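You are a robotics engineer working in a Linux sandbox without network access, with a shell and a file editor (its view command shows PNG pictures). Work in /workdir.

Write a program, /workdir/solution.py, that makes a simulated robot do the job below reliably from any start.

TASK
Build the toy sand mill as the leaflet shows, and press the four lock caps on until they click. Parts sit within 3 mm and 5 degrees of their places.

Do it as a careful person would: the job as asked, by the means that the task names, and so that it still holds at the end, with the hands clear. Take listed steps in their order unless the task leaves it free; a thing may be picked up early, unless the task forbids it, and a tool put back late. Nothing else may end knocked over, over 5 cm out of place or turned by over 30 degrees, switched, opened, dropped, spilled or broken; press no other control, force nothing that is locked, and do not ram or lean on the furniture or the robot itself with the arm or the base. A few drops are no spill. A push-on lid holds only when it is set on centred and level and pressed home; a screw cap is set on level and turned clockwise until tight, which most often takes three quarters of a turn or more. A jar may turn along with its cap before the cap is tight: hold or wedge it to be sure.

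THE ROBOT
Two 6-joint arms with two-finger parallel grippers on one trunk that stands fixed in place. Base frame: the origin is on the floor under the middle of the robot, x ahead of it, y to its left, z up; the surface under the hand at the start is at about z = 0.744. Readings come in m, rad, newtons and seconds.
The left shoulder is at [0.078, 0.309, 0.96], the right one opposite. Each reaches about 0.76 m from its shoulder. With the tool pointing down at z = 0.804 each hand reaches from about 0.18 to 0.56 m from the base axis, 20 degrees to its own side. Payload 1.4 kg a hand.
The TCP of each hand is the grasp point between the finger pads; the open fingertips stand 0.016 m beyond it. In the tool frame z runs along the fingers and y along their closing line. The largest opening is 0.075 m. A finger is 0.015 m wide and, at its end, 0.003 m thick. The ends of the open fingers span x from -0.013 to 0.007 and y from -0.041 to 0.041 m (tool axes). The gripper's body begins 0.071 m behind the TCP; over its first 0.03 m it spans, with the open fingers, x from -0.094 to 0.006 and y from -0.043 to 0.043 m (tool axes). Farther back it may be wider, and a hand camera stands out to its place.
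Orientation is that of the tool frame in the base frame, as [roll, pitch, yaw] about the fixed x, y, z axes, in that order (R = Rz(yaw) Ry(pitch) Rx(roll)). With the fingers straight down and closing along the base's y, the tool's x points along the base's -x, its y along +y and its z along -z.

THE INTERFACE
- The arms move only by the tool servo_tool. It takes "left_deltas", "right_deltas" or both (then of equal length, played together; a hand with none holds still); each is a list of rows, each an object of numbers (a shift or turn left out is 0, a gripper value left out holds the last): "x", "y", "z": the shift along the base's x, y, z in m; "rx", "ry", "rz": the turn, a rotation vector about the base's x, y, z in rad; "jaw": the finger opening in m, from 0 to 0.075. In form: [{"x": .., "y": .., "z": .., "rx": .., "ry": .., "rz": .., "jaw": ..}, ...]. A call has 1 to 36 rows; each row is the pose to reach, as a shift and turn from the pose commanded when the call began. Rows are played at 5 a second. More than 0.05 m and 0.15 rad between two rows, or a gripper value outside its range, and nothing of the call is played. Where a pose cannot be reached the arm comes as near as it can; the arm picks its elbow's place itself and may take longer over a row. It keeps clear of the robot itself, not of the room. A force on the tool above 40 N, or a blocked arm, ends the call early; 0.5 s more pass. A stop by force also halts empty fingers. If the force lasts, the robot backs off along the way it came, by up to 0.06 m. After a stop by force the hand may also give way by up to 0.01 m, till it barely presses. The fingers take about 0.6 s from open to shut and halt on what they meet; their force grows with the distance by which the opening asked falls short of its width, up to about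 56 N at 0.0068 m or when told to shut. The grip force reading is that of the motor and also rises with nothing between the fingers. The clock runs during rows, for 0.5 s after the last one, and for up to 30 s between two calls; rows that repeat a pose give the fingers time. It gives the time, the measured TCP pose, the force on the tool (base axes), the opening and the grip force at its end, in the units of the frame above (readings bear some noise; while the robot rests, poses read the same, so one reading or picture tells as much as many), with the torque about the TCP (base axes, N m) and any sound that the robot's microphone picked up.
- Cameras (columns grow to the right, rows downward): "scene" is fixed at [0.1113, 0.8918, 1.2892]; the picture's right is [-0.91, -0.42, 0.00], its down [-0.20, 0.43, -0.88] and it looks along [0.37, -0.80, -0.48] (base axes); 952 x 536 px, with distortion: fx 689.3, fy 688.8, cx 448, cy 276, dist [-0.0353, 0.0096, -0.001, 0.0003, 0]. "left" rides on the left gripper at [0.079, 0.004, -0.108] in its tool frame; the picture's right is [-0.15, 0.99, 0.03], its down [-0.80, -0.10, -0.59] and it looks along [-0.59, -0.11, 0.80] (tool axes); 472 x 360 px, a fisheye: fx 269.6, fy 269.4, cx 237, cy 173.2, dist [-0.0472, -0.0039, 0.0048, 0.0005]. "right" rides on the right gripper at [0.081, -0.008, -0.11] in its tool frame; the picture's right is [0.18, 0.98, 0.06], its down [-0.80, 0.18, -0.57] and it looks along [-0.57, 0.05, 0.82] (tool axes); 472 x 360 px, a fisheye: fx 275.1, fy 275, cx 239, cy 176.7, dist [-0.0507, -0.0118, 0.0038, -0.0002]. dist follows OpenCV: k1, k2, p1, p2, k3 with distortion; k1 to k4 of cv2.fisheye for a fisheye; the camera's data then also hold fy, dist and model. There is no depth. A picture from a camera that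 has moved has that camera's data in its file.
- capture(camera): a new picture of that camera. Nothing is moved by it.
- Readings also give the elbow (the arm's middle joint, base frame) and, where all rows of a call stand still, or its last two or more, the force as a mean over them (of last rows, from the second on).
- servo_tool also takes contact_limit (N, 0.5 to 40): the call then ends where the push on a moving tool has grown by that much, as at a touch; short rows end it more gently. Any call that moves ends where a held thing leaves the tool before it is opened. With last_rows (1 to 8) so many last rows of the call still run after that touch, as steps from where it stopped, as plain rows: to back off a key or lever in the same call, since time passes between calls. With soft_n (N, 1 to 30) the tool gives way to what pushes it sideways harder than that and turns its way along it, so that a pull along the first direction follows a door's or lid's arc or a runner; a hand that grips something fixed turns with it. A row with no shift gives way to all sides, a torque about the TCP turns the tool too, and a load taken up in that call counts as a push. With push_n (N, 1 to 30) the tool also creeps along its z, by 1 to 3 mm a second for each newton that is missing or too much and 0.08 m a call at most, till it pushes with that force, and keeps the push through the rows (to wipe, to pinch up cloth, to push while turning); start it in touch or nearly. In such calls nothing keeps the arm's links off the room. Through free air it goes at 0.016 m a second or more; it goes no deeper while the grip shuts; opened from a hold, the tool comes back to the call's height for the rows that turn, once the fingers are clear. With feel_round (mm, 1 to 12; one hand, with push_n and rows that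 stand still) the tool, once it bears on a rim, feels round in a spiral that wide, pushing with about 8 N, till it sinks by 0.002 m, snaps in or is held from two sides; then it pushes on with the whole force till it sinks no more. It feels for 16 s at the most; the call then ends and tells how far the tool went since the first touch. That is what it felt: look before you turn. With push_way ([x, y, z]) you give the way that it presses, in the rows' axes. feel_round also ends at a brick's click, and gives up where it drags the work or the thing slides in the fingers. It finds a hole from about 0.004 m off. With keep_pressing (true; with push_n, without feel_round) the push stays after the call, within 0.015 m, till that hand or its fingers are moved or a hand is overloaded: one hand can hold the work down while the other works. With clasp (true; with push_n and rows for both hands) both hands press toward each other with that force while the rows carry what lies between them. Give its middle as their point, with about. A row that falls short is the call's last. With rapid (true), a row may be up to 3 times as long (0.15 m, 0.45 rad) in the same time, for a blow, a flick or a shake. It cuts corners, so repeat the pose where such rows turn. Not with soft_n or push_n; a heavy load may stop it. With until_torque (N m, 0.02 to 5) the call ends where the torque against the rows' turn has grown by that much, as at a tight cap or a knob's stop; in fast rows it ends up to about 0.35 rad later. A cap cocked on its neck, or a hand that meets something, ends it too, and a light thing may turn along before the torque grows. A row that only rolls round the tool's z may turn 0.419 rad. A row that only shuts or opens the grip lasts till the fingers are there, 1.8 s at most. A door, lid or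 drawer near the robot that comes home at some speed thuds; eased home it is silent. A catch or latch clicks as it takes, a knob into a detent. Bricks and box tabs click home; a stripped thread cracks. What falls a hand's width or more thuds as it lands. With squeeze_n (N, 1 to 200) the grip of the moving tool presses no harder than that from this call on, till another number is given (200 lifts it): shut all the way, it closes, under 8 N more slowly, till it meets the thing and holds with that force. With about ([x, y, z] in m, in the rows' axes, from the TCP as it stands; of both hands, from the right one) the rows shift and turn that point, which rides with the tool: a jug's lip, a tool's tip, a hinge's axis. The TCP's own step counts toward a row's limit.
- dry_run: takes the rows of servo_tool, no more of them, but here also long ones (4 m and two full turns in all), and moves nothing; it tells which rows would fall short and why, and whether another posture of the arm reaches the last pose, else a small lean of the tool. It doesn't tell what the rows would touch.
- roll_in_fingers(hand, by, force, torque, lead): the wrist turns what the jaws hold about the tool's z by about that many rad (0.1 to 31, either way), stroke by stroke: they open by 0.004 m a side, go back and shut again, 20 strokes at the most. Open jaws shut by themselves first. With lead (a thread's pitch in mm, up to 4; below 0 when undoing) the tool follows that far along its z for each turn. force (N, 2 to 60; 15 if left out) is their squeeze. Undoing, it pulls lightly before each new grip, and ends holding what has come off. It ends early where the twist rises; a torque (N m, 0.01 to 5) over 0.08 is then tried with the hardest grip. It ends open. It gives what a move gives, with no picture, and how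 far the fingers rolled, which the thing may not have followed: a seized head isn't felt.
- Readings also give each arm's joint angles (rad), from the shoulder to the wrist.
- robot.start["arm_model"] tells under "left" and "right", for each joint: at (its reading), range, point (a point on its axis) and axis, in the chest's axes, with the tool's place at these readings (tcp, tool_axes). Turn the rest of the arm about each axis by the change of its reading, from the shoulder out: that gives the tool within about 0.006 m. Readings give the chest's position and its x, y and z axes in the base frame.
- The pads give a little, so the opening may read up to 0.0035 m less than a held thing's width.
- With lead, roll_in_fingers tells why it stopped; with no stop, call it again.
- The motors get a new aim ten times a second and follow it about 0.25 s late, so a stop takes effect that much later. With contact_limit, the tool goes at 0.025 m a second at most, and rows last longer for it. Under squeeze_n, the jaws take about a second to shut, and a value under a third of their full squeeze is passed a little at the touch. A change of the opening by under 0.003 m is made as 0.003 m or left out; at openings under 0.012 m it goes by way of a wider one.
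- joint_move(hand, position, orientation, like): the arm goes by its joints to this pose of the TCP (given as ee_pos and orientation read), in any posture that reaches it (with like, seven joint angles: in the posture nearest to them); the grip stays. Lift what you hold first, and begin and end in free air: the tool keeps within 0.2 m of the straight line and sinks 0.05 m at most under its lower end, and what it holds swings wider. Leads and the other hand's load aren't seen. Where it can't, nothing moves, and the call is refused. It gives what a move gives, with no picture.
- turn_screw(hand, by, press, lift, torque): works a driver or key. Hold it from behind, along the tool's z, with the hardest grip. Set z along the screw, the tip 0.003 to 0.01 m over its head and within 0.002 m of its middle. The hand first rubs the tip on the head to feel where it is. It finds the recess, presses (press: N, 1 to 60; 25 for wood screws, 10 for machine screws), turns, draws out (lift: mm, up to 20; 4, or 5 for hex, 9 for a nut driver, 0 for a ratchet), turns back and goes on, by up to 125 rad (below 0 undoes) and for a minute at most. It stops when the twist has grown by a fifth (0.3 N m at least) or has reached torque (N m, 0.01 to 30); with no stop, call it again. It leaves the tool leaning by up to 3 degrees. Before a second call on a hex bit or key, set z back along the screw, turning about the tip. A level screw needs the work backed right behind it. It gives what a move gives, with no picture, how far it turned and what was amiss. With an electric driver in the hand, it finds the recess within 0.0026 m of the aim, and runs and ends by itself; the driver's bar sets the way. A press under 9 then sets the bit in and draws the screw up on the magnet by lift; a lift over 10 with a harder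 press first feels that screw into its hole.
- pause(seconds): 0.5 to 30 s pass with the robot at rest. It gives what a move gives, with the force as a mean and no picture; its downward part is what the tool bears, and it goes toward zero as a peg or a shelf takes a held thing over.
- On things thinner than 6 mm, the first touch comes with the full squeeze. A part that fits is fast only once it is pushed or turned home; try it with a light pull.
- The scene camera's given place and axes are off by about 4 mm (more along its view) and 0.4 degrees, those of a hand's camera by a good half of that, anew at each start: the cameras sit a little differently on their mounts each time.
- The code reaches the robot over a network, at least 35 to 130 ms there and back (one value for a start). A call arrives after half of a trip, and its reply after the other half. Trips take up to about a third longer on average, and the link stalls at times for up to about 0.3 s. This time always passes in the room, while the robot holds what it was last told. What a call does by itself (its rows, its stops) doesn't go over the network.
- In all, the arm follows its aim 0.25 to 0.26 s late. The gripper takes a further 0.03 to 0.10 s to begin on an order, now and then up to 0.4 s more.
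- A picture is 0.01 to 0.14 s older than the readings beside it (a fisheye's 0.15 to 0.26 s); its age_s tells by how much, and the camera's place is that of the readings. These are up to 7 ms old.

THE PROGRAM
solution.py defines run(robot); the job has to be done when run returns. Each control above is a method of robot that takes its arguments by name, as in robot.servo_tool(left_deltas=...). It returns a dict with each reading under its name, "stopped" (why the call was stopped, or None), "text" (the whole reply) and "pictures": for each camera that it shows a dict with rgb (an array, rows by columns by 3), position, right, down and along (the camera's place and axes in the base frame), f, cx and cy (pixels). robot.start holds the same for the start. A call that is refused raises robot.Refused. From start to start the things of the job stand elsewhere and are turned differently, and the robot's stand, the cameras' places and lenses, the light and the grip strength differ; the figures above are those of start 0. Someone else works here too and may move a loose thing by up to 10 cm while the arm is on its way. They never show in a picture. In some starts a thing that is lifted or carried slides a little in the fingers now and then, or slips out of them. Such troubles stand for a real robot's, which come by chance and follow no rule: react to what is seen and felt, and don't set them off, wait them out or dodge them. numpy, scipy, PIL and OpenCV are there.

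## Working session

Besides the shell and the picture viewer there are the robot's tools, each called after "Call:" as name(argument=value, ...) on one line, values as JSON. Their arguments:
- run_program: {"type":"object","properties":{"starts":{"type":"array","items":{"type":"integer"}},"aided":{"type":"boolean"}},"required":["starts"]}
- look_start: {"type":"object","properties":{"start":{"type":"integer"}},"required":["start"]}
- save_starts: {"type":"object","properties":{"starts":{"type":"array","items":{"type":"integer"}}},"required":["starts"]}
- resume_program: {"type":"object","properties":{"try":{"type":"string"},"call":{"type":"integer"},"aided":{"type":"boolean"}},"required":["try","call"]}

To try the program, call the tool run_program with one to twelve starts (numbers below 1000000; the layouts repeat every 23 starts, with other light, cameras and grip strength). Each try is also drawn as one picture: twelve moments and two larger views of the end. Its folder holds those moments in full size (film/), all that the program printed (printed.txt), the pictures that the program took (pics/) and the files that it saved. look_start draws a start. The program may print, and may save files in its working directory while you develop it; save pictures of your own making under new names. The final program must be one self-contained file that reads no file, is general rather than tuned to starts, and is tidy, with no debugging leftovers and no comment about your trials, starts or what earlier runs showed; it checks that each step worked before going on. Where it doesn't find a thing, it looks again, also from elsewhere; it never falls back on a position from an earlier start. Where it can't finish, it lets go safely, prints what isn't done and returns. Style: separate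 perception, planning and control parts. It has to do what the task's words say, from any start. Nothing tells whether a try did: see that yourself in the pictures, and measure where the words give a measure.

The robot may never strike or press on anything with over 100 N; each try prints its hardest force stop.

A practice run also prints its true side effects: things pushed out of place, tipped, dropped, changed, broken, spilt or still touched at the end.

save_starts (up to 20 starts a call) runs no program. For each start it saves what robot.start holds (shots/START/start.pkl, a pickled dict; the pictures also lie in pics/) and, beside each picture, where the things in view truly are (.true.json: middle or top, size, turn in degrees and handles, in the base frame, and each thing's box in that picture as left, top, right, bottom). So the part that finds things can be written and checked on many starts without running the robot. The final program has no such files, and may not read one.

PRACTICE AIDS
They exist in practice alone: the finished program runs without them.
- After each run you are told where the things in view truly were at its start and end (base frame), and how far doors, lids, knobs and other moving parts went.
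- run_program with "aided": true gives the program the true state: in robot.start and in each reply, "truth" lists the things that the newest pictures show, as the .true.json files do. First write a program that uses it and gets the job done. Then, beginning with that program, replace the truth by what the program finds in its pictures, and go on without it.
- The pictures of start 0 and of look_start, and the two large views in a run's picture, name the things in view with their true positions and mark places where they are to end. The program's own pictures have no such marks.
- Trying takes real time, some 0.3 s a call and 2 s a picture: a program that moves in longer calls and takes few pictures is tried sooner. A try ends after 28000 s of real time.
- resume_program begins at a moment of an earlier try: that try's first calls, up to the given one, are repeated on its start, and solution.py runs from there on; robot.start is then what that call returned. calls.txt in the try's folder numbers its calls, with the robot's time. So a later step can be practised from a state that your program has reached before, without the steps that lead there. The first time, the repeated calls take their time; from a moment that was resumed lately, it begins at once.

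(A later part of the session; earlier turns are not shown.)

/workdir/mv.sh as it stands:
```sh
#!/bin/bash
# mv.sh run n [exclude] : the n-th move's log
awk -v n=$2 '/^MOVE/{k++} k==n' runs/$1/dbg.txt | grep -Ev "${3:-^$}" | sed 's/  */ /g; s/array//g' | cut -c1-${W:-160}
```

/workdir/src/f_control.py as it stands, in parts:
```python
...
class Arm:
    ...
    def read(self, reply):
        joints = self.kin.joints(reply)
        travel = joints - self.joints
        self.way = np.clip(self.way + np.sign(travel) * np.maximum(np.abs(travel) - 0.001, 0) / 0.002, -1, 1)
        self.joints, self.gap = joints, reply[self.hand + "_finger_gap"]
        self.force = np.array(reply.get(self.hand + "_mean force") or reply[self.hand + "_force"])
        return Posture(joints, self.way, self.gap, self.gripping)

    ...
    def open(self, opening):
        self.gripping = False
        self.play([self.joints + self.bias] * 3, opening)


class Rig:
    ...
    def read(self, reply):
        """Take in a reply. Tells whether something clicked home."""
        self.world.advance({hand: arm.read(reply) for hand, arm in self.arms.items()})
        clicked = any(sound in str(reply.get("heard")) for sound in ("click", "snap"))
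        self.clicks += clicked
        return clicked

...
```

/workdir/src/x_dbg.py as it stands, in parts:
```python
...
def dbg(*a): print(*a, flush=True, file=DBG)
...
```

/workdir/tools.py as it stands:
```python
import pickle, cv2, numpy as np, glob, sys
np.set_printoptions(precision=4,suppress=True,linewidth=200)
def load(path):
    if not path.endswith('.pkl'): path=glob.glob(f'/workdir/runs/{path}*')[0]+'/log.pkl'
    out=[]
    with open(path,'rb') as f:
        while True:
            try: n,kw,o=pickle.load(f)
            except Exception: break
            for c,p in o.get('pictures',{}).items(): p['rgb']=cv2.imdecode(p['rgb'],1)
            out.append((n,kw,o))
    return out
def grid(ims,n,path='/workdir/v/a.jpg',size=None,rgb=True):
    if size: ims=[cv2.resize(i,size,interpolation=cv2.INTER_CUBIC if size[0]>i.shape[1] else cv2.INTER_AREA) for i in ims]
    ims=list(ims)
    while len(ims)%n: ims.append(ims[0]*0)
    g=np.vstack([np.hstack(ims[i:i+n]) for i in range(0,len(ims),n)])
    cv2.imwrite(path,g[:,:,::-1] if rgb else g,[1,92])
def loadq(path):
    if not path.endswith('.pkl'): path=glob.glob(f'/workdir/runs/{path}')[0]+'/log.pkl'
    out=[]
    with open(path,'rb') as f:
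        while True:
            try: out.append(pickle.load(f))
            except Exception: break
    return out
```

```bash
cd /workdir && cat > t26.py <<'E'
import glob,re,sys,collections,numpy as np
np.set_printoptions(precision=2,suppress=True,linewidth=200)
R=collections.defaultdict(list);E=collections.defaultdict(list)
for d in sorted(sum((glob.glob(f'runs/{a}*') for a in sys.argv[1:]),[])):
    for l in open(d+'/dbg.txt'):
        if l.startswith('MOVE'): k=l.split()[1]
        n=[float(x) for x in re.findall(r'-?\d+\.?\d*(?:e-?\d+)?',l)]
        if 'RESULT' in l: E[k].append(n[:3]+n[6:9])
        if 'TRUTH' in l: R[k].append(n[:6])
for k in R:
    a=np.array(R[k]);e=np.array(E[k]);print(k,len(a),'truth zc,foot,top',np.median(a[:,2:5],0),a[:,2:5].std(0),'| est dz',np.median(e[:,2]),'offs med',np.median(e[:,3:],0),'max',e[:,3:].max(0))
E
python3 t26.py 009 010; sed -n 1,300p src/c_vision.py
```

```text
# ======================================================================================
# Perception: pictures, colours and edges
# ======================================================================================

PAINT = {"base": "blue", "short": "red", "sieve": "red", "small": "orange", "tall": "green", "big": "yellow",
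         "hopper": "yellow", "cap": "purple", "deck": "white"}
# Range of hue in degrees, usual chroma, and usual chroma distance from the table top.
COLOURS = {"blue": (195, 246, (-0.41, -0.33), 0.75), "red": (-25, 27, (0.68, 0.08), 0.48),
           "orange": (2, 36, (0.6, 0.22), 0.38), "yellow": (33, 66, (0.47, 0.49), 0.38),
           "green": (80, 160, (-0.19, 0.45), 0.48), "purple": (250, 325, (0.06, -0.42), 0.58)}
USUAL_TABLE = np.array([0.2, 0.16])


def chroma(rgb):
    """Hue and saturation as a point in the plane."""
    r, g, b = rgb[..., 0], rgb[..., 1], rgb[..., 2]
    top = np.maximum(np.maximum(r, g), b) + 6
    return np.stack([(r - (g + b) / 2) / top, (g - b) * 0.866 / top], -1)


def likeness(colours, paint, table):
    """How much chroma values look like a paint rather than like the table, from 0 to 1."""
    if paint == "white":
        way = unit(np.array([0.04, 0.03]) - table)
        near = np.clip((0.24 - np.linalg.norm(colours - (table + 0.18 * way), axis=-1)) / 0.08, 0, 1)
        return near * np.clip(((colours - table) @ way - 0.05) / 0.06, 0, 1)
    low, high, usual, contrast = COLOURS[paint]
    hue = np.degrees(np.arctan2(colours[..., 1], colours[..., 0]))
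    inside = (high - low) / 2 - np.abs(wrap(hue - (low + high) / 2, 360))
    strength = (colours - table) @ unit(usual - table) / contrast
    return np.clip(0.5 + inside / 8, 0, 1) * np.clip((strength - 0.3) / 0.4, 0, 1)


class Picture:
    """A picture, its lens, and the arms' postures when it was taken."""

    def __init__(self, name, data, postures):
        self.name, self.postures = name, dict(postures)
        self.rgb = np.ascontiguousarray(data["rgb"])
        self.height, self.width = self.rgb.shape[:2]
        self.focal = np.array([data["f"], data.get("fy", data["f"])], float)
        self.middle = np.array([data["cx"], data["cy"]], float)
        self.dist = np.array(data.get("dist", np.zeros(5)), float)
        self.fisheye = data.get("model") == "fisheye"
        u, _, vt = np.linalg.svd(np.array([data["right"], data["down"], data["along"]], float).T)
        self.stated = self.camera = pose(data["position"], u @ vt)
        self.table = USUAL_TABLE
        self.matches = {}

    def project(self, points):
        k = self.dist
        if self.fisheye:
            r = np.hypot(points[:, 0], points[:, 1]) + 1e-12
            angle = np.arctan2(r, points[:, 2])
            a = np.minimum(angle, 1.3) ** 2
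            flat = points[:, :2] * (angle * (1 + a * (k[0] + a * (k[1] + a * (k[2] + a * k[3])))) / r)[:, None]
        else:
            x, y = (points[:, :2] / np.maximum(points[:, 2:], 1e-3)).T
            a = np.minimum(x * x + y * y, 1.5)
            gain = 1 + a * (k[0] + a * (k[1] + a * k[4]))
            flat = np.c_[x * gain + 2 * k[2] * x * y + k[3] * (a + 2 * x * x),
                         y * gain + k[2] * (a + 2 * y * y) + 2 * k[3] * x * y]
        return flat * self.focal + self.middle

    def rays(self, pixels):
        flat = (np.asarray(pixels, float) - self.middle) / self.focal
        k = self.dist
        if self.fisheye:
            r = np.hypot(flat[:, 0], flat[:, 1]) + 1e-12
            angle = r
            for _ in range(6):
                a = np.minimum(angle, 1.3) ** 2
                angle = r / (1 + a * (k[0] + a * (k[1] + a * (k[2] + a * k[3]))))
            return np.c_[flat * (np.sin(angle) / r)[:, None], np.cos(angle)]
        guess = np.c_[flat, np.ones(len(flat))]
        for _ in range(4):
            guess[:, :2] += flat - (self.project(guess) - self.middle) / self.focal
        return unit(guess)

    def locate(self, points):
        """Pixels of points in the room."""
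        return self.project(apply(inverse(self.camera), points))

    def inside(self, pixels, margin=3):
        u, v = pixels[..., 0], pixels[..., 1]
        ok = (u > margin) & (v > margin) & (u < self.width - 1 - margin) & (v < self.height - 1 - margin)
        if self.fisheye:
            ok &= np.hypot(u - self.middle[0], v - self.middle[1]) < 0.94 * self.focal[0] - margin
        return ok

    def sample(self, pixels):
        return cv2.remap(self.rgb, pixels.astype(np.float32), None, cv2.INTER_LINEAR,
                         borderMode=cv2.BORDER_REPLICATE).astype(np.float32)

    def table_tint(self, height):
        """The chroma of the table top, or None if too little of it shows."""
        x, y = np.meshgrid(np.arange(0.27, 0.68, 0.015), np.arange(-0.5, 0.5, 0.015))
        pixels = self.locate(level(np.c_[x.ravel(), y.ravel()], height))
        rgb = self.sample(pixels[None])[0][self.inside(pixels)]
        colours = chroma(rgb)
        plausible = (np.linalg.norm(colours - USUAL_TABLE, axis=1) < 0.19) & (rgb.max(1) > 100)
        return np.median(colours[plausible], 0) if plausible.sum() > 60 else None


def shown(pictures, part):
    """True or False where pictures tell whether a part is where it is believed to be, else None."""
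    counts, shares = np.array([picture.matches.get(part, (0, 0.0)) for picture in pictures]).T
    return None if counts.sum() < 10 else bool(counts @ shares >= 0.55 * counts.sum())


def first_hits(bodies, rays):
    """Index of and distance to the nearest body on each ray. A body is (kind, pose in the camera, scale)."""
    def cone(to, radius):
        reach = to @ to - radius ** 2
        return math.sqrt(reach) if reach > 0 else -np.inf

    which, depth = np.full(len(rays), -1), np.full(len(rays), np.inf)
    for index, (kind, T, scale) in enumerate(bodies):
        shape = SHAPES[kind]
        eye = -T[:3, :3].T @ T[:3, 3] / scale
        near = np.flatnonzero(rays @ (T[:3, :3] @ (shape.centre - eye)) > cone(shape.centre - eye, shape.radius))
        if not len(near):
            continue
        local = rays[near] @ T[:3, :3]
        for piece in shape.pieces:
            some = np.flatnonzero(local @ (piece.centre - eye) > cone(piece.centre - eye, piece.radius))
            if not len(some):
                continue
            height = piece.planes[:, :3] @ eye + piece.planes[:, 3]
            front = height > 0
            if not front.any():
                continue
            nearness = (piece.planes[:, :3] / -height[:, None]) @ local[some].T
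            enter, leave = nearness[front].min(0), nearness[~front].max(0)
            hit = (enter > 0) & (enter >= leave)
            rows, distance = near[some[hit]], scale / enter[hit]
            closer = distance < depth[rows]
            which[rows[closer]], depth[rows[closer]] = index, distance[closer]
    return which, depth


def loops(shape, eye):
    """The closed outlines of a shape as seen from a point, each with its wall's depth if it is a mark, else -1."""
    for piece in shape.pieces:
        if piece.edged:
            way = piece.centre - eye
            way /= math.sqrt(way @ way)
            side = skew(way)[:, 2 if abs(way[2]) < 0.9 else 0]
            seen = (piece.corners - eye) @ np.array([side, skew(way) @ side, way]).T
            if seen[:, 2].min() > 0.005:
                flat = (seen[:, :2] / seen[:, 2:]).astype(np.float32)
                yield piece.corners[cv2.convexHull(flat, clockwise=False, returnPoints=False)[:, 0]], -1
    yield from (mark for mark in shape.marks if eye[2] > mark[0][0, 2])


class Outline:
    """Points on the visible outlines of some bodies, each with its outward direction in the picture."""

    def __init__(self, picture, bodies, wanted, spacing=3.0):
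        rows = [(np.zeros(0, int), np.zeros(0)) + (np.zeros((0, 3)),) * 4]
        for index in wanted:
            kind, T, scale = bodies[index]
            for local, ahead, wall in self.trace(picture, SHAPES[kind], T, scale, spacing):
                rows.append((np.full(len(local), index), np.full(len(local), wall), local,
                             *(apply(T, p * scale) for p in (local, ahead, local - max(wall, 0) / 2 * EZ))))
        self.body, wall, self.local, self.point, ahead, below = (np.concatenate(c) for c in zip(*rows))
        self.pixel, self.is_mark = picture.project(self.point), wall >= 0
        along = unit(picture.project(ahead) - self.pixel)
        self.normal = np.c_[along[:, 1], -along[:, 0]]
        # Where a mark's wall shows, the light decides whether its top or its foot makes the edge.
        self.vague = np.maximum(((picture.project(below) - self.pixel) * self.normal).sum(1), 0)
        walled = self.vague > 0
        self.local[walled, 2] -= wall[walled] / 2
        self.point[walled], self.pixel[walled] = below[walled], picture.project(below[walled])
        self.keep(picture.inside(self.pixel, 4) & (self.point[:, 2] > 0.01))
        self.keep(self.visible(picture, bodies))

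    @staticmethod
    def trace(picture, shape, T, scale, spacing):
        centre = apply(T, shape.centre * scale)
        size = 1.2 * shape.radius / np.linalg.norm(centre) * picture.focal[0]
        if not picture.inside(picture.project(centre[None]), -size)[0]:
            return
        eye = -T[:3, :3].T @ T[:3, 3] / scale
        for loop, wall in loops(shape, eye):
            loop = np.concatenate([loop, loop[:1]])
            length = np.linalg.norm(np.diff(unit(loop - eye), axis=0), axis=1) * picture.focal[0] + 1e-9
            ends = np.cumsum(length)
            count = max(int(ends[-1] / spacing), 4)
            at = (np.arange(count) + 0.5) * ends[-1] / count
            k = np.searchsorted(ends, at)
            pace = (loop[k + 1] - loop[k]) / length[k, None]
            local = loop[k + 1] - pace * (ends[k] - at)[:, None]
            yield local, local + 0.05 * pace, wall

    def visible(self, picture, bodies):
        """Which points are neither hidden nor in front of something of the same colour."""
        offsets = np.array([-3.0, -0.8, 1.0, 3.0])
        probes = self.pixel + self.normal * offsets[:, None, None]
        which, depth = (a.reshape(4, -1) for a in first_hits(bodies, picture.rays(probes.reshape(-1, 2))))
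        paints = np.array([PAINT.get(b[0], "dark").replace("orange", "red") for b in bodies] + [""])
        distance = np.linalg.norm(self.point, axis=1)
        own = (which[1] == self.body) & ((which[0] == self.body) | (depth[0] > distance))
        clear = ((paints[which[2:]] != paints[self.body]) & (depth[2:] > distance - 0.006)).all(0)
        on_face = (depth > distance - 0.002 - 4 * np.abs(offsets[:, None]) * distance / picture.focal[0]).all(0)
        on_tip = (paints[self.body] != "dark") | (self.local[:, 2] > np.where(self.local[:, 0] < -0.01, -0.02, -0.008))
        return own & on_tip & np.where(self.is_mark, on_face, clear)

    def keep(self, mask):
        for name, value in list(vars(self).items()):
            setattr(self, name, value[mask])

    def profiles(self, picture, offsets):
        spots = self.pixel[:, None] + self.normal[:, None] * offsets[..., None]
        along = np.c_[-self.normal[:, 1], self.normal[:, 0]][:, None] * 0.6
        return (picture.sample(spots + along) + picture.sample(spots - along)) / 2

    def seek(self, picture, bodies, reach):
        """Find each point's edge within its reach (pixels): its weight, and the plane of sight that holds it."""
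        self.weight, self.plane = np.zeros(0), np.zeros((0, 3))
        if not len(self.body):
            return
        paints = np.array([PAINT.get(b[0], "dark") for b in bodies])[self.body]
        rough, clearness = self.colour_step(picture, paints, reach + self.vague)
        found, steepness = self.steepest(picture, rough, (paints != "dark") & (paints != "white"))
        edge = self.pixel + self.normal * found[:, None]
        self.weight = np.clip((clearness - 0.2) / 0.3, 0, 1) * np.clip(steepness / 6, 0, 1) * picture.inside(edge)
        beside = edge + np.c_[-self.normal[:, 1], self.normal[:, 0]] * 0.5
        self.plane = unit(np.cross(picture.rays(beside), picture.rays(edge)))
        self.plane *= picture.focal[0] / np.linalg.norm(self.point, axis=1, keepdims=True)

    def colour_step(self, picture, paints, reach):
        """Where along each normal the body's colour ends, and how clearly."""
        half = int(math.ceil(reach.max()))
        offsets = np.arange(-half - 3.0, half + 4.0)
        rgb = self.profiles(picture, offsets[None])
        like = np.zeros(rgb.shape[:2])
        for paint in np.unique(paints):
            some = rgb[paints == paint]
            if paint == "dark":
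                light = some.max(2)
                value = np.clip(1.5 - (light - np.minimum(light.min(1, keepdims=True), 100)) / 35, 0, 1)
            else:
                value = likeness(chroma(some), paint, picture.table)
            if paint == "white":
                light = np.log(some.min(2) + 8)
                brightest = ndimage.maximum_filter1d(light * (value > 0.5), 9, axis=1)
                value *= np.clip(1.15 + (light - brightest) / 0.35, 0, 1)
            like[paints == paint] = value
        steps = ndimage.correlate1d(like, np.array([1, 1, 1, 0, -1, -1, -1]) / 3, axis=1)[:, 3:-3]
        share = offsets[3:-3] / reach[:, None]
        best = (steps * (1 - 0.5 * share ** 2) - 9 * (np.abs(share) > 1)).argmax(1)
        return offsets[3:-3][best], steps[np.arange(len(best)), best]

    def steepest(self, picture, rough, coloured):
        """The edge to a fraction of a pixel. On coloured bodies, mere shading counts for little."""
        offsets = np.arange(-8, 9) * 0.5
        rgb = self.profiles(picture, rough[:, None] + offsets)
        own = rgb[:, 2:5].mean(1)
        change, shade = rgb[:, -5:-2].mean(1) - own, unit(own)
        change -= 0.75 * coloured[:, None] * shade * (change * shade).sum(1, keepdims=True)
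        signal = np.einsum("nkc,nc->nk", rgb, unit(change))
        slope = signal[:, 2:] - signal[:, :-2]
        window = slope[:, 3:-3].argmax(1)[:, None] + np.arange(7)
        slope = np.take_along_axis(slope, window, 1)
        mass = np.maximum(slope - 0.4 * slope[:, 3:4], 0) + 1e-6
        return rough + (mass * offsets[1:-1][window]).sum(1) / mass.sum(1), slope[:, 3]

    def equations(self, index, T, scale, swell, spread):
        """One body's residuals in pixels, their slopes by its twist, scale and swell, their weights for a robust
        fit with this spread, and how well each point is matched."""
        own = self.body == index
        arm = self.local[own] @ T[:3, :3].T
        point, plane = arm * scale + T[:3, 3], self.plane[own]
        slopes = np.c_[plane, np.cross(point, plane), (plane * arm).sum(1), np.ones(len(point))]
        residual, vague = (plane * point).sum(1) + swell, self.vague[own]
        weight = self.weight[own] / (spread ** 2 + residual ** 2 + (3 * vague) ** 2)
        return residual, slopes, weight, self.weight[own] * (np.abs(residual) < 2.2 * spread + vague)

    def common_shift(self, picture, bodies, reach):
        """Take as the edges the one shift of the whole picture that puts the outlines best on their colours."""
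        paints = np.array([PAINT.get(b[0], "dark") for b in bodies])[self.body]
        colours = chroma(cv2.blur(picture.rgb, (5, 5)).astype(np.float32))
        steps = np.arange(-reach, reach + 1, 2.5)
        shifts = np.stack(np.meshgrid(steps, steps), -1).reshape(-1, 1, 2)
        score = -4 * (shifts[:, 0] ** 2).sum(1) / reach ** 2
        for paint in set(paints) & set(COLOURS):
            like = likeness(colours, paint, picture.table).astype(np.float32)
            for sign in (1, -1):
                spots = (self.pixel - sign * 3.5 * self.normal)[paints == paint] + shifts
                score += sign * cv2.remap(like, spots.astype(np.float32), None, cv2.INTER_NEAREST,
                                          borderMode=cv2.BORDER_REPLICATE).sum(1)
        self.pixel = self.pixel + shifts[score.argmax()] * (paints != "dark")[:, None]Traceback (most recent call last):
  File "/workdir/t26.py", line 11, in <module>
    a=np.array(R[k]);e=np.array(E[k]);print(k,len(a),'truth zc,foot,top',np.median(a[:,2:5],0),a[:,2:5].std(0),'| est dz',np.median(e[:,2]),'offs med',np.median(e[:,3:],0),'max',e[:,3:].max(0))
                       ~~~~~~~~^^^^^^
ValueError: setting an array element with a sequence. The requested array has an inhomogeneous shape after 1 dimensions. The detected shape was (29,) + inhomogeneous part.
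```

```bash
cd /workdir && python3 t26.py 010; cat runs/010_start5/printed.txt; ls runs/010_start5 runs/010_start5/film; python3 - <<'E'
import json,glob
f=glob.glob('/workdir/shots/5/**/*scene*.true.json',recursive=True)[0]
print(open(f).read()[:3000])
E
```

```text
short 16 truth zc,foot,top [45.9 11.3 80.4] [0.47 0.47 0.42] | est dz 0.4 offs med [0.35 0.4  0.35] max [0.9 0.5 0.6]
big 8 truth zc,foot,top [52.55 14.45 91.15] [0.25 3.09 2.84] | est dz 0.55 offs med [0.7  0.35 0.3 ] max [1.1 0.5 0.7]
tall 16 truth zc,foot,top [115.7   66.95 165.  ] [0.35 0.3  0.67] | est dz -0.15000000000000002 offs med [0.4 0.4 0.4] max [0.8 0.9 0.9]
small 8 truth zc,foot,top [118.55  87.45 149.3 ] [0.59 2.15 2.05] | est dz 1.2 offs med [2.  1.4 0.6] max [2.6 2.6 1.4]
deck 8 truth zc,foot,top [160.2  149.35 170.4 ] [0.62 0.54 0.5 ] | est dz -1.3 offs med [0.3  1.35 0.5 ] max [1.  1.9 1.3]
cap 32 truth zc,foot,top [163.45 155.35 171.9 ] [0.63 0.48 0.7 ] | est dz -0.1 offs med [0.5 0.3 0.5] max [2.7 1.  1.4]
hopper 8 truth zc,foot,top [183.05 156.45 210.05] [0.49 0.51 0.62] | est dz -0.05 offs med [1.3  1.55 1.  ] max [2.8 1.7 1.5]
sieve 8 truth zc,foot,top [214.65 203.1  226.2 ] [0.74 0.88 0.65] | est dz 1.65 offs med [2.  2.4 1. ] max [3.  4.3 5.5]
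The sand mill is built, and all four caps clicked.
runs/010_start5:
calls.txt
ck
dbg.txt
film
film.png
log.pkl
o
pics
printed.txt
solution.py

runs/010_start5/film:
00_0s.png
01_109s.png
02_225s.png
03_347s.png
04_405s.png
05_475s.png
06_566s.png
07_600s.png
08_624s.png
09_671s.png
10_699s.png
11_728s.png
{"time_s": 0.0, "things": [{"name": "mill base", "centre": [0.541, 0.117, 0.744], "size": [0.187, 0.13, 0.026], "yaw": 89.0, "tilt": 0, "foot_top_z": [0.731, 0.757], "box": [339, 302, 463, 367]}, {"name": "short side frame", "centre": [0.661, 0.148, 0.767], "size": [0.099, 0.02, 0.071], "yaw": -107.0, "tilt": 0, "foot_top_z": [0.731, 0.802], "box": [286, 279, 343, 347]}, {"name": "short side frame", "centre": [0.432, 0.454, 0.767], "size": [0.099, 0.02, 0.071], "yaw": -158.0, "tilt": 0, "foot_top_z": [0.731, 0.802], "box": [326, 420, 438, 502]}, {"name": "big paddle wheel", "centre": [0.341, -0.261, 0.766], "size": [0.07, 0.093, 0.07], "yaw": -145.0, "tilt": 0, "foot_top_z": [0.731, 0.801], "box": [561, 227, 601, 270]}, {"name": "tall side frame", "centre": [0.549, 0.328, 0.781], "size": [0.099, 0.02, 0.101], "yaw": -113.0, "tilt": 0, "foot_top_z": [0.731, 0.832], "box": [287, 314, 366, 427]}, {"name": "tall side frame", "centre": [0.593, 0.322, 0.781], "size": [0.099, 0.02, 0.101], "yaw": -103.0, "tilt": 0, "foot_top_z": [0.731, 0.832], "box": [257, 307, 330, 421]}, {"name": "small paddle wheel", "centre": [0.453, -0.292, 0.757], "size": [0.052, 0.093, 0.052], "yaw": 50.0, "tilt": 0, "foot_top_z": [0.731, 0.783], "box": [507, 231, 534, 259]}, {"name": "top deck", "centre": [0.343, 0.009, 0.742], "size": [0.107, 0.099, 0.022], "yaw": -2.0, "tilt": 0, "foot_top_z": [0.731, 0.753], "box": [512, 301, 595, 338]}, {"name": "sand hopper", "centre": [0.347, 0.349, 0.759], "size":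 [0.075, 0.075, 0.055], "yaw": 25.0, "tilt": 0, "foot_top_z": [0.731, 0.786], "box": [464, 379, 539, 455]}, {"name": "hopper sieve", "centre": [0.49, -0.137, 0.743], "size": [0.067, 0.067, 0.024], "yaw": 171.0, "tilt": 0, "foot_top_z": [0.731, 0.755], "box": [465, 266, 504, 287]}, {"name": "lock cap", "centre": [0.354, -0.183, 0.739], "size": [0.019, 0.019, 0.017], "yaw": -3.0, "tilt": 0, "foot_top_z": [0.731, 0.748], "box": [561, 269, 572, 281]}, {"name": "lock cap", "centre": [0.669, -0.158, 0.739], "size": [0.019, 0.019, 0.017], "yaw": 148.0, "tilt": 0, "foot_top_z": [0.731, 0.748], "box": [388, 260, 398, 271]}, {"name": "lock cap", "centre": [0.377, -0.098, 0.739], "size": [0.019, 0.019, 0.017], "yaw": 43.0, "tilt": 0, "foot_top_z": [0.731, 0.748], "box": [539, 283, 550, 296]}, {"name": "lock cap", "centre": [0.605, -0.166, 0.739], "size": [0.019, 0.019, 0.017], "yaw": 77.0, "tilt": 0, "foot_top_z": [0.731, 0.748], "box": [422, 260, 432, 271]}]}
```

```bash
cd /workdir && for d in runs/010*; do echo $d; awk '/^MOVE/{k=$2; a=$8} k=="small"&&a=="fit"&&/MOVE|RESULT|TRUTH|in hand/{print}' $d/dbg.txt | sed 's/  */ /g' | cut -c1-120; done
```

```text
runs/010_start1
MOVE small right tilt 20 width 32 fit cost 1.3 [ 377.9 -168.5 765.2] -> [483.8 -19.9 857.8] call 215 wall 445 cpu 30
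MOVE small right tilt 45 width 32 fit cost 2.2 [ 437.8 -217.1 764.5] -> [483.7 -20. 857.8] call 219 wall 459 cpu 31
 in hand [ -0.8 0.1 1. -3.4 -135.3 -8.5] gap 31.5
 RESULT [-0. -1.6 0.5 -2.3 35.5 -7.6] [1.9 0.8 0.6]
 TRUTH [ -1.3 1.9 119.1] z [ 82.8 154.4] yaw 0.0 tilt 45 base [0.482, -0.017, 0.75] 172.0
runs/010_start11
MOVE small right tilt 20 width 32 fit cost 1.3 [500.4 -78.1 764.4] -> [ 579.1 -353.2 857.6] call 215 wall 443 cpu 34
 in hand [-1. -0. 0.2 -5.9 -4.7 -4.4] gap 31.9
 RESULT [ -1.1 -0.4 -0.2 45.1 -236.3 -13.7] [1.3 0. 0.7]
 TRUTH [ -1. 0.2 118.4] z [ 87.5 149.2] yaw -1.0 tilt 15 base [0.573, -0.35, 0.747] 10.0
runs/010_start16
MOVE small right tilt 30 width 31 fit cost 3.3 [414.7 71.3 760.3] -> [579.8 -49.4 850.8] call 298 wall 626 cpu 77
 in hand [ -0.2 -0.4 -0.6 8.5 -12.1 1.2] gap 31.0
 RESULT [ -1.9 -1.7 1.5 -55.3 58.1 22.7] [2. 1.8 0.6]
 TRUTH [ -0.2 -1.4 119.6] z [ 87.6 150.5] yaw 1.0 tilt 15 base [0.566, -0.033, 0.743] -129.0
runs/010_start17
MOVE small left tilt 20 width 32 fit cost 1.6 [558.5 445.1 773.7] -> [488. 54.3 865.8] call 179 wall 381 cpu 28
 in hand [ 1.8 0.1 -3. -1.2 20.4 -3.9] gap 31.0
 RESULT [ -2.7 -0.5 2.5 43.1 -127. -3.7] [2.3 2.6 0.2]
 TRUTH [ -0.3 -1. 118.6] z [ 87.2 149. ] yaw 0.0 tilt 15 base [0.476, 0.057, 0.761] -162.0
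runs/010_start19
MOVE small left tilt 20 width 31 fit cost 2.0 [529.1 340.6 776.1] -> [488.9 114.8 866.4] call 188 wall 376 cpu 27
 in hand [ 1.3 0. -1. -0.8 23.5 -2.2] gap 30.7
MOVE small left tilt 20 width 31 fit cost 1.8 [561.3 307.2 777.8] -> [487.9 114.6 867. ] call 275 wall 574 cpu 32
 in hand [ 0.1 -0.2 -0.1 21.3 23.4 0.7] gap 30.7
 RESULT [ 1.1 1.5 1.9 -115.7 -9. 17.7] [2.3 2.2 1.2]
 TRUTH [ 0. 0. 119.2] z [ 88.1 150.3] yaw 0.0 tilt 15 base [0.485, 0.113, 0.761] -94.0
runs/010_start2
MOVE small left tilt 20 width 33 fit cost 2.2 [383.7 197.2 762.9] -> [560.4 120.4 858.2] call 190 wall 384 cpu 26
 in hand [ 0.3 0.1 -1.1 -6. 18.6 -3.1] gap 32.3
 RESULT [ -0.9 1.9 2.4 -127.8 -40.6 -12.3] [2.6 2.4 1.4]
 TRUTH [ 0. 0. 117.9] z [ 87.4 149.3] yaw 0.0 tilt 15 base [0.564, 0.124, 0.748] -64.0
runs/010_start5
MOVE small left tilt 30 width 33 fit cost 2.3 [349.1 160.5 758.5] -> [548.7 116.6 854.1] call 184 wall 364 cpu 27
 in hand [ 0.2 0.1 -0.1 -1.7 33.9 -3.6] gap 32.5
 RESULT [ 2.5 0.5 0.5 106.2 -7.9 -3.6] [2. 1. 0.6]
 TRUTH [ 0. -1.9 118.5] z [ 91.3 146.6] yaw -1.0 tilt 5 base [0.542, 0.116, 0.744] 89.0
runs/010_start8
MOVE small left tilt 20 width 33 fit cost 1.0 [380.5 309.5 771.6] -> [420.3 94.5 866.3] call 200 wall 438 cpu 29
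 in hand [ 0.1 0. 0.2 2.9 -13.4 -7.3] gap 32.4
 RESULT [ 0.3 -0.1 0.9 12.5 223.9 1.4] [0.2 0.9 0.2]
 TRUTH [ 1. 0. 117.8] z [ 87.4 149.3] yaw 0.0 tilt 15 base [0.428, 0.09, 0.754] -2.0
```

```bash
cd /workdir && cat > t27.py <<'E'
import glob,re,sys
for d in sorted(sum((glob.glob(f'runs/{a}*') for a in sys.argv[1:]),[])):
    M=[]
    for l in open(d+'/dbg.txt'):
        n=[float(x) for x in re.findall(r'-?\d+\.?\d*(?:e-?\d+)?',l)]
        if l.startswith('MOVE'): M.append([' '.join(l.split()[1:5]),[]])
        elif l.startswith('   seen'): s=n[:3]
        elif l.startswith('   in ['): M[-1][1].append('(%.1f %.1f|%.1f %.1f %.0f)'%(s[0],s[1],n[0],n[1],n[2]))
    for m,a in M:
        if len(a)>1: print(d[5:],m,' '.join(a))
E
python3 t27.py 010
```

```text
010_start1 cap right tilt 20 (-0.2 0.1|-3.7 -1.5 -8) (-0.9 -0.8|0.4 -0.1 -3)
010_start16 deck left tilt 38 (0.4 0.2|-4.6 2.8 -14) (1.5 -0.3|-6.0 4.1 -14) (2.2 1.7|-10.1 7.4 -10) (3.7 2.2|-6.2 4.2 -13) (4.9 -0.1|-4.5 10.7 -16) (2.8 0.4|-7.4 3.6 -13)
010_start16 cap right tilt 30 (-0.0 -0.3|-1.7 -0.6 -7) (-0.6 -0.1|-4.5 -1.6 -8) (0.0 0.7|-2.9 -0.6 -7) (0.0 0.7|-3.8 -2.2 -8) (0.6 0.4|-3.3 -0.9 -8) (-0.1 0.5|-1.9 -0.3 -6)
010_start16 cap right tilt 30 (-0.4 -0.4|-2.8 -0.3 -8) (0.5 0.9|1.0 0.0 -2)
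010_start16 cap right tilt 45 (-2.6 0.2|-6.8 -3.4 -9) (-1.6 0.4|-3.6 -2.2 -8) (-0.9 0.6|-0.2 -0.5 -2) (0.1 0.1|0.7 -0.4 -6)
010_start17 sieve right tilt 38 (0.2 -0.0|-0.1 -0.8 -7) (0.1 0.2|-0.1 0.2 -0)
010_start19 short left tilt 30 (0.2 0.0|-7.1 1.8 -13) (0.3 0.4|-0.1 0.3 -0)
010_start19 small left tilt 20 (-0.2 0.1|-3.2 1.0 -9) (0.7 -0.7|0.9 -1.7 -6) (0.4 -0.3|1.3 -0.5 -8) (-0.1 -0.1|-2.4 0.1 -7) (0.5 -0.8|1.4 -1.3 -5) (0.2 -0.0|-3.2 0.4 -7)
010_start19 cap right tilt 30 (0.3 -0.2|-1.9 -2.0 -7) (-0.7 0.6|-2.3 -1.5 -6)
010_start2 tall left tilt 20 (-0.2 0.2|-3.6 2.0 -13) (-0.5 -0.8|-0.1 -1.2 -1)
010_start2 small left tilt 20 (-0.5 -0.1|1.1 0.1 -2) (-0.2 1.0|1.1 -0.2 -1)
010_start2 cap right tilt 45 (0.3 -0.4|-1.7 -1.6 -1) (-1.9 0.1|-1.2 0.4 -2) (-2.9 -2.3|-2.9 -1.6 1) (0.5 0.5|-5.2 -4.0 -6) (-3.2 0.4|-4.3 -1.6 -7) (-0.1 -0.7|-1.8 -2.7 -5)
010_start8 cap right tilt 30 (0.4 -0.2|-1.5 -1.9 -8) (0.3 0.9|0.6 0.8 -1)
```

```bash
cd /workdir && ./mv.sh 010_start19 8 'settle' | head -70; cat gz.py; cat t24.py
```

```text
MOVE small left tilt 20 width 31 fit cost 2.0 [529.1 340.6 776.1] -> [488.9 114.8 866.4] call 188 wall 376 cpu 27
 pic 77 left small 159/0.93
 pic 78 left small 162/0.99
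 seen [-0.1 0.3 -2.7 4. -1.6 1.7]
 gap 30.7 of 31.3
 pic 79 left small 162/0.98
 pic 80 scene small 54/0.94
 in hand [ 1.3 0. -1. -0.8 23.5 -2.2] gap 30.7
 pic 81 left small 156/0.97 base 36/1.00 tall 104/0.90 tall 115/0.99
 pic 82 scene small 54/0.92 base 72/0.99 tall 96/1.00 tall 70/0.99
 pic 83 left small 142/0.96 base 32/0.97 tall 102/0.97 tall 114/0.99
 pic 84 scene small 47/0.91 base 72/0.99 tall 95/0.99 tall 61/0.96
 seen [-0.9 -1.1 1.2 -3.2 13.4 -4.5]
 pic 85 left small 142/0.96 base 31/0.97 tall 102/0.97 tall 115/0.98
 pic 86 scene small 47/0.91 base 72/0.98 tall 95/1.00 tall 61/0.95
 seen [-0.7 -1.1 1.3 -3.9 11.6 -9.6]
 pic 87 left small 145/0.97 base 31/0.97 tall 106/0.98 tall 115/0.98
 pic 88 scene small 47/0.90 base 72/0.99 tall 95/1.00 tall 62/0.94
 seen [-0.2 0.1 1. 3.2 8.9 -9.5]
 in [-3.2 1. -9.1 0.5 12.1 -2.5] [-0.7 0.7 2.3]
 push 3 [-4.5 0.3 -9.5 -1.3 17.4 -4.9] [2.7 0.1 6.4]
 pic 89 left small 153/0.94 base 31/1.00 tall 104/0.96 tall 109/0.97
 pic 90 scene small 47/0.82 base 72/0.99 tall 95/1.00 tall 61/0.97
 pic 91 left small 152/0.93 base 32/1.00 tall 101/0.95 tall 112/0.97
 pic 92 scene small 50/0.86 base 72/0.99 tall 95/0.99 tall 61/0.95
 seen [ 0.7 -0.7 -0.8 -5.2 3. -4.9]
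 in [ 0.9 -1.7 -5.5 -14.1 -16.5 -5.1] [-2.9 1.4 1.8]
 push 3 [ 1. -2. -5.9 -14.1 -16.2 -5.2] [ 1.9 -0.2 4.1]
 pic 93 left small 164/0.95 base 33/1.00 tall 102/0.94 tall 104/0.98
 pic 94 scene small 51/0.85 base 72/0.99 tall 96/1.00 tall 62/0.94
 pic 95 left small 148/0.96 base 33/1.00 tall 100/0.96 tall 115/0.98
 pic 96 scene small 49/0.88 base 72/0.99 tall 94/1.00 tall 61/0.93
 seen [ 0.4 -0.3 1.7 4.6 -8.9 8. ]
 in [ 1.3 -0.5 -7.5 3.7 -8.6 0.6] [2.8 0.4 5.9]
 push 3 [ 1.6 -0.2 -7.6 3.6 -8.7 2.1] [0.2 0.6 4.9]
 pic 97 left small 167/0.96 base 31/1.00 tall 102/0.95 tall 113/0.97
 pic 98 scene small 51/0.89 base 72/0.97 tall 97/0.99 tall 62/0.98
 pic 99 left small 160/0.96 base 31/0.98 tall 106/0.97 tall 109/0.99
 pic 100 scene small 48/0.90 base 72/0.97 tall 94/1.00 tall 60/0.95
 seen [-0.1 -0.1 -1.4 7.9 2.4 10.4]
 in [-2.4 0.1 -7. 3.5 -8.6 0.3] [-5.6 1.9 2.3]
 push 3 [-3.6 0.3 -7.1 3.6 -1.8 1.4] [-2.8 0.8 2. ]
 pic 101 left small 171/0.97 base 32/0.99 tall 116/0.96 tall 89/1.00
 pic 102 scene small 49/0.82 base 73/0.96 tall 97/1.00 tall 64/0.97
 pic 103 left small 142/0.96 base 33/1.00 tall 99/0.96 tall 112/0.98
 pic 104 scene small 47/0.91 base 72/0.97 tall 94/1.00 tall 61/0.95
 seen [ 0.5 -0.8 1.2 -3.5 -2.7 0.6]
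 in [ 1.4 -1.3 -5.4 -9.4 -22.9 0.7] [-3.6 1.7 3.4]
 push 3 [ 1.4 -1.4 -5.7 -9.2 -21.3 0.1] [ 2.9 -1. 5.1]
 pic 105 left small 158/0.93 base 33/1.00 tall 97/0.95 tall 110/0.99
 pic 106 scene small 50/0.81 base 72/0.97 tall 96/0.99 tall 60/0.98
 pic 107 left small 155/0.95 base 31/1.00 tall 108/0.91 tall 114/0.97
 pic 108 scene small 47/0.87 base 72/0.97 tall 95/1.00 tall 62/0.94
 seen [ 0.2 -0. 0.6 10. -4.7 -1.9]
 in [-3.2 0.4 -7.2 4.3 -4.3 1.5] [-5. 2.3 2.7]
 push 3 [-5. -0.5 -7.2 1.7 3.7 0.6] [-2.3 1. 4.3]
SETBACK the small paddle wheel doesn't go in
from tools import *
# cropped overlays: gc.py run n n n
d=glob.glob(f'/workdir/runs/{sys.argv[1]}')[0];ims=[cv2.imread(f'{d}/o/{int(n):03d}.jpg')[110:410,280:660] for n in sys.argv[2:]]
for im,n in zip(ims,sys.argv[2:]): cv2.putText(im,n,(5,20),0,0.6,(255,255,255),2)
grid(ims,min(len(ims),4),rgb=False)
from lib import *
# t24 run checkpoint end kind : replays the tracking of one part
run,c0,c1,kind=sys.argv[1],int(sys.argv[2]),int(sys.argv[3]),sys.argv[4]
R=Replay(run,c0);w=R.w;part=R.part(kind)[int(sys.argv[5]) if sys.argv[5:] else 0];ims=[];np.set_printoptions(precision=1)
seat=[s for s in leaflet(w.base) if s.kind==kind][0]
while R.n<c1:
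    R.n+=1;n,kw,o=R.L[R.n]
    if n=='capture':
        d=o['pictures'][kw['camera']];p=Picture(kw['camera'],dict(d,rgb=cv2.imdecode(d['rgb'],1)),w.postures);t=time.time()
        lost=list(track(w,[p],[part]));tr=[t for t in o['truth'] if t['name']==NAMES[kind]];b=[t for t in o['truth'] if t['name']=='mill base']
        rel=inverse(w.where(w.base))@w.where(part);s=''
        if tr and b:
            B=pose(b[0]['centre'][:2]+[b[0]['foot_top_z'][0]],rot(EZ*np.radians(b[0]['yaw'])));tr=min(tr,key=lambda t:np.linalg.norm(t['centre']-w.where(part)[:3,3]));s=(apply(rel,part.shape.centre*w.scale)-apply(inverse(B),tr['centre']))*1000,tr['tilt']
        print(R.n,p.name,'%.2fs'%(time.time()-t),{k.kind:'%d/%.2f'%v for k,v in p.matches.items() if k.kind in(kind,'hopper')},'LOST' if lost else '',rel[:3,3]*1000/w.scale,'tilt %.1f'%np.degrees(np.arccos(rel[2,2])),'err',s)
        k=3 if p.name!='scene' else 5
        ims.append(cv2.getRectSubPix(overlay(w,p,k),(560,560),tuple(map(float,k*p.locate(apply(w.where(part),part.shape.centre)[None])[0]))));continue
    ev=None
    for h in HANDS:
        if 'jaw' in kw.get(h+'_deltas',[{}])[0]:
            g=kw[h+'_deltas'][0]['jaw']==0
            if g!=R.b.rig.arms[h].gripping: ev=(h,g,w.where(part))
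            R.b.rig.arms[h].gripping=g
    R.b.rig.read(o)
    if ev: w.attach(part,ev[0],ev[2],pivot=0.01*EZ) if ev[1] else w.attach(part,w.base,ev[2],2.0);print('grip' if ev[1] else 'open')
grid(ims[-12:],4,size=(450,450))
```

```bash
cd /workdir && cat g.py && python3 g.py 010_start19 87 88
```

```text
from tools import *
d=glob.glob(f'/workdir/runs/{sys.argv[1]}')[0];ims=[cv2.imread(f'{d}/o/{int(n):03d}.jpg') for n in sys.argv[2:]]
n=len(ims);grid(ims,min(n,2 if n<=4 else 3 if n<=9 else 4),size=(944,720) if n<=2 else (755,576) if n<=4 else (590,450) if n<=9 else (472,360),rgb=False)
```

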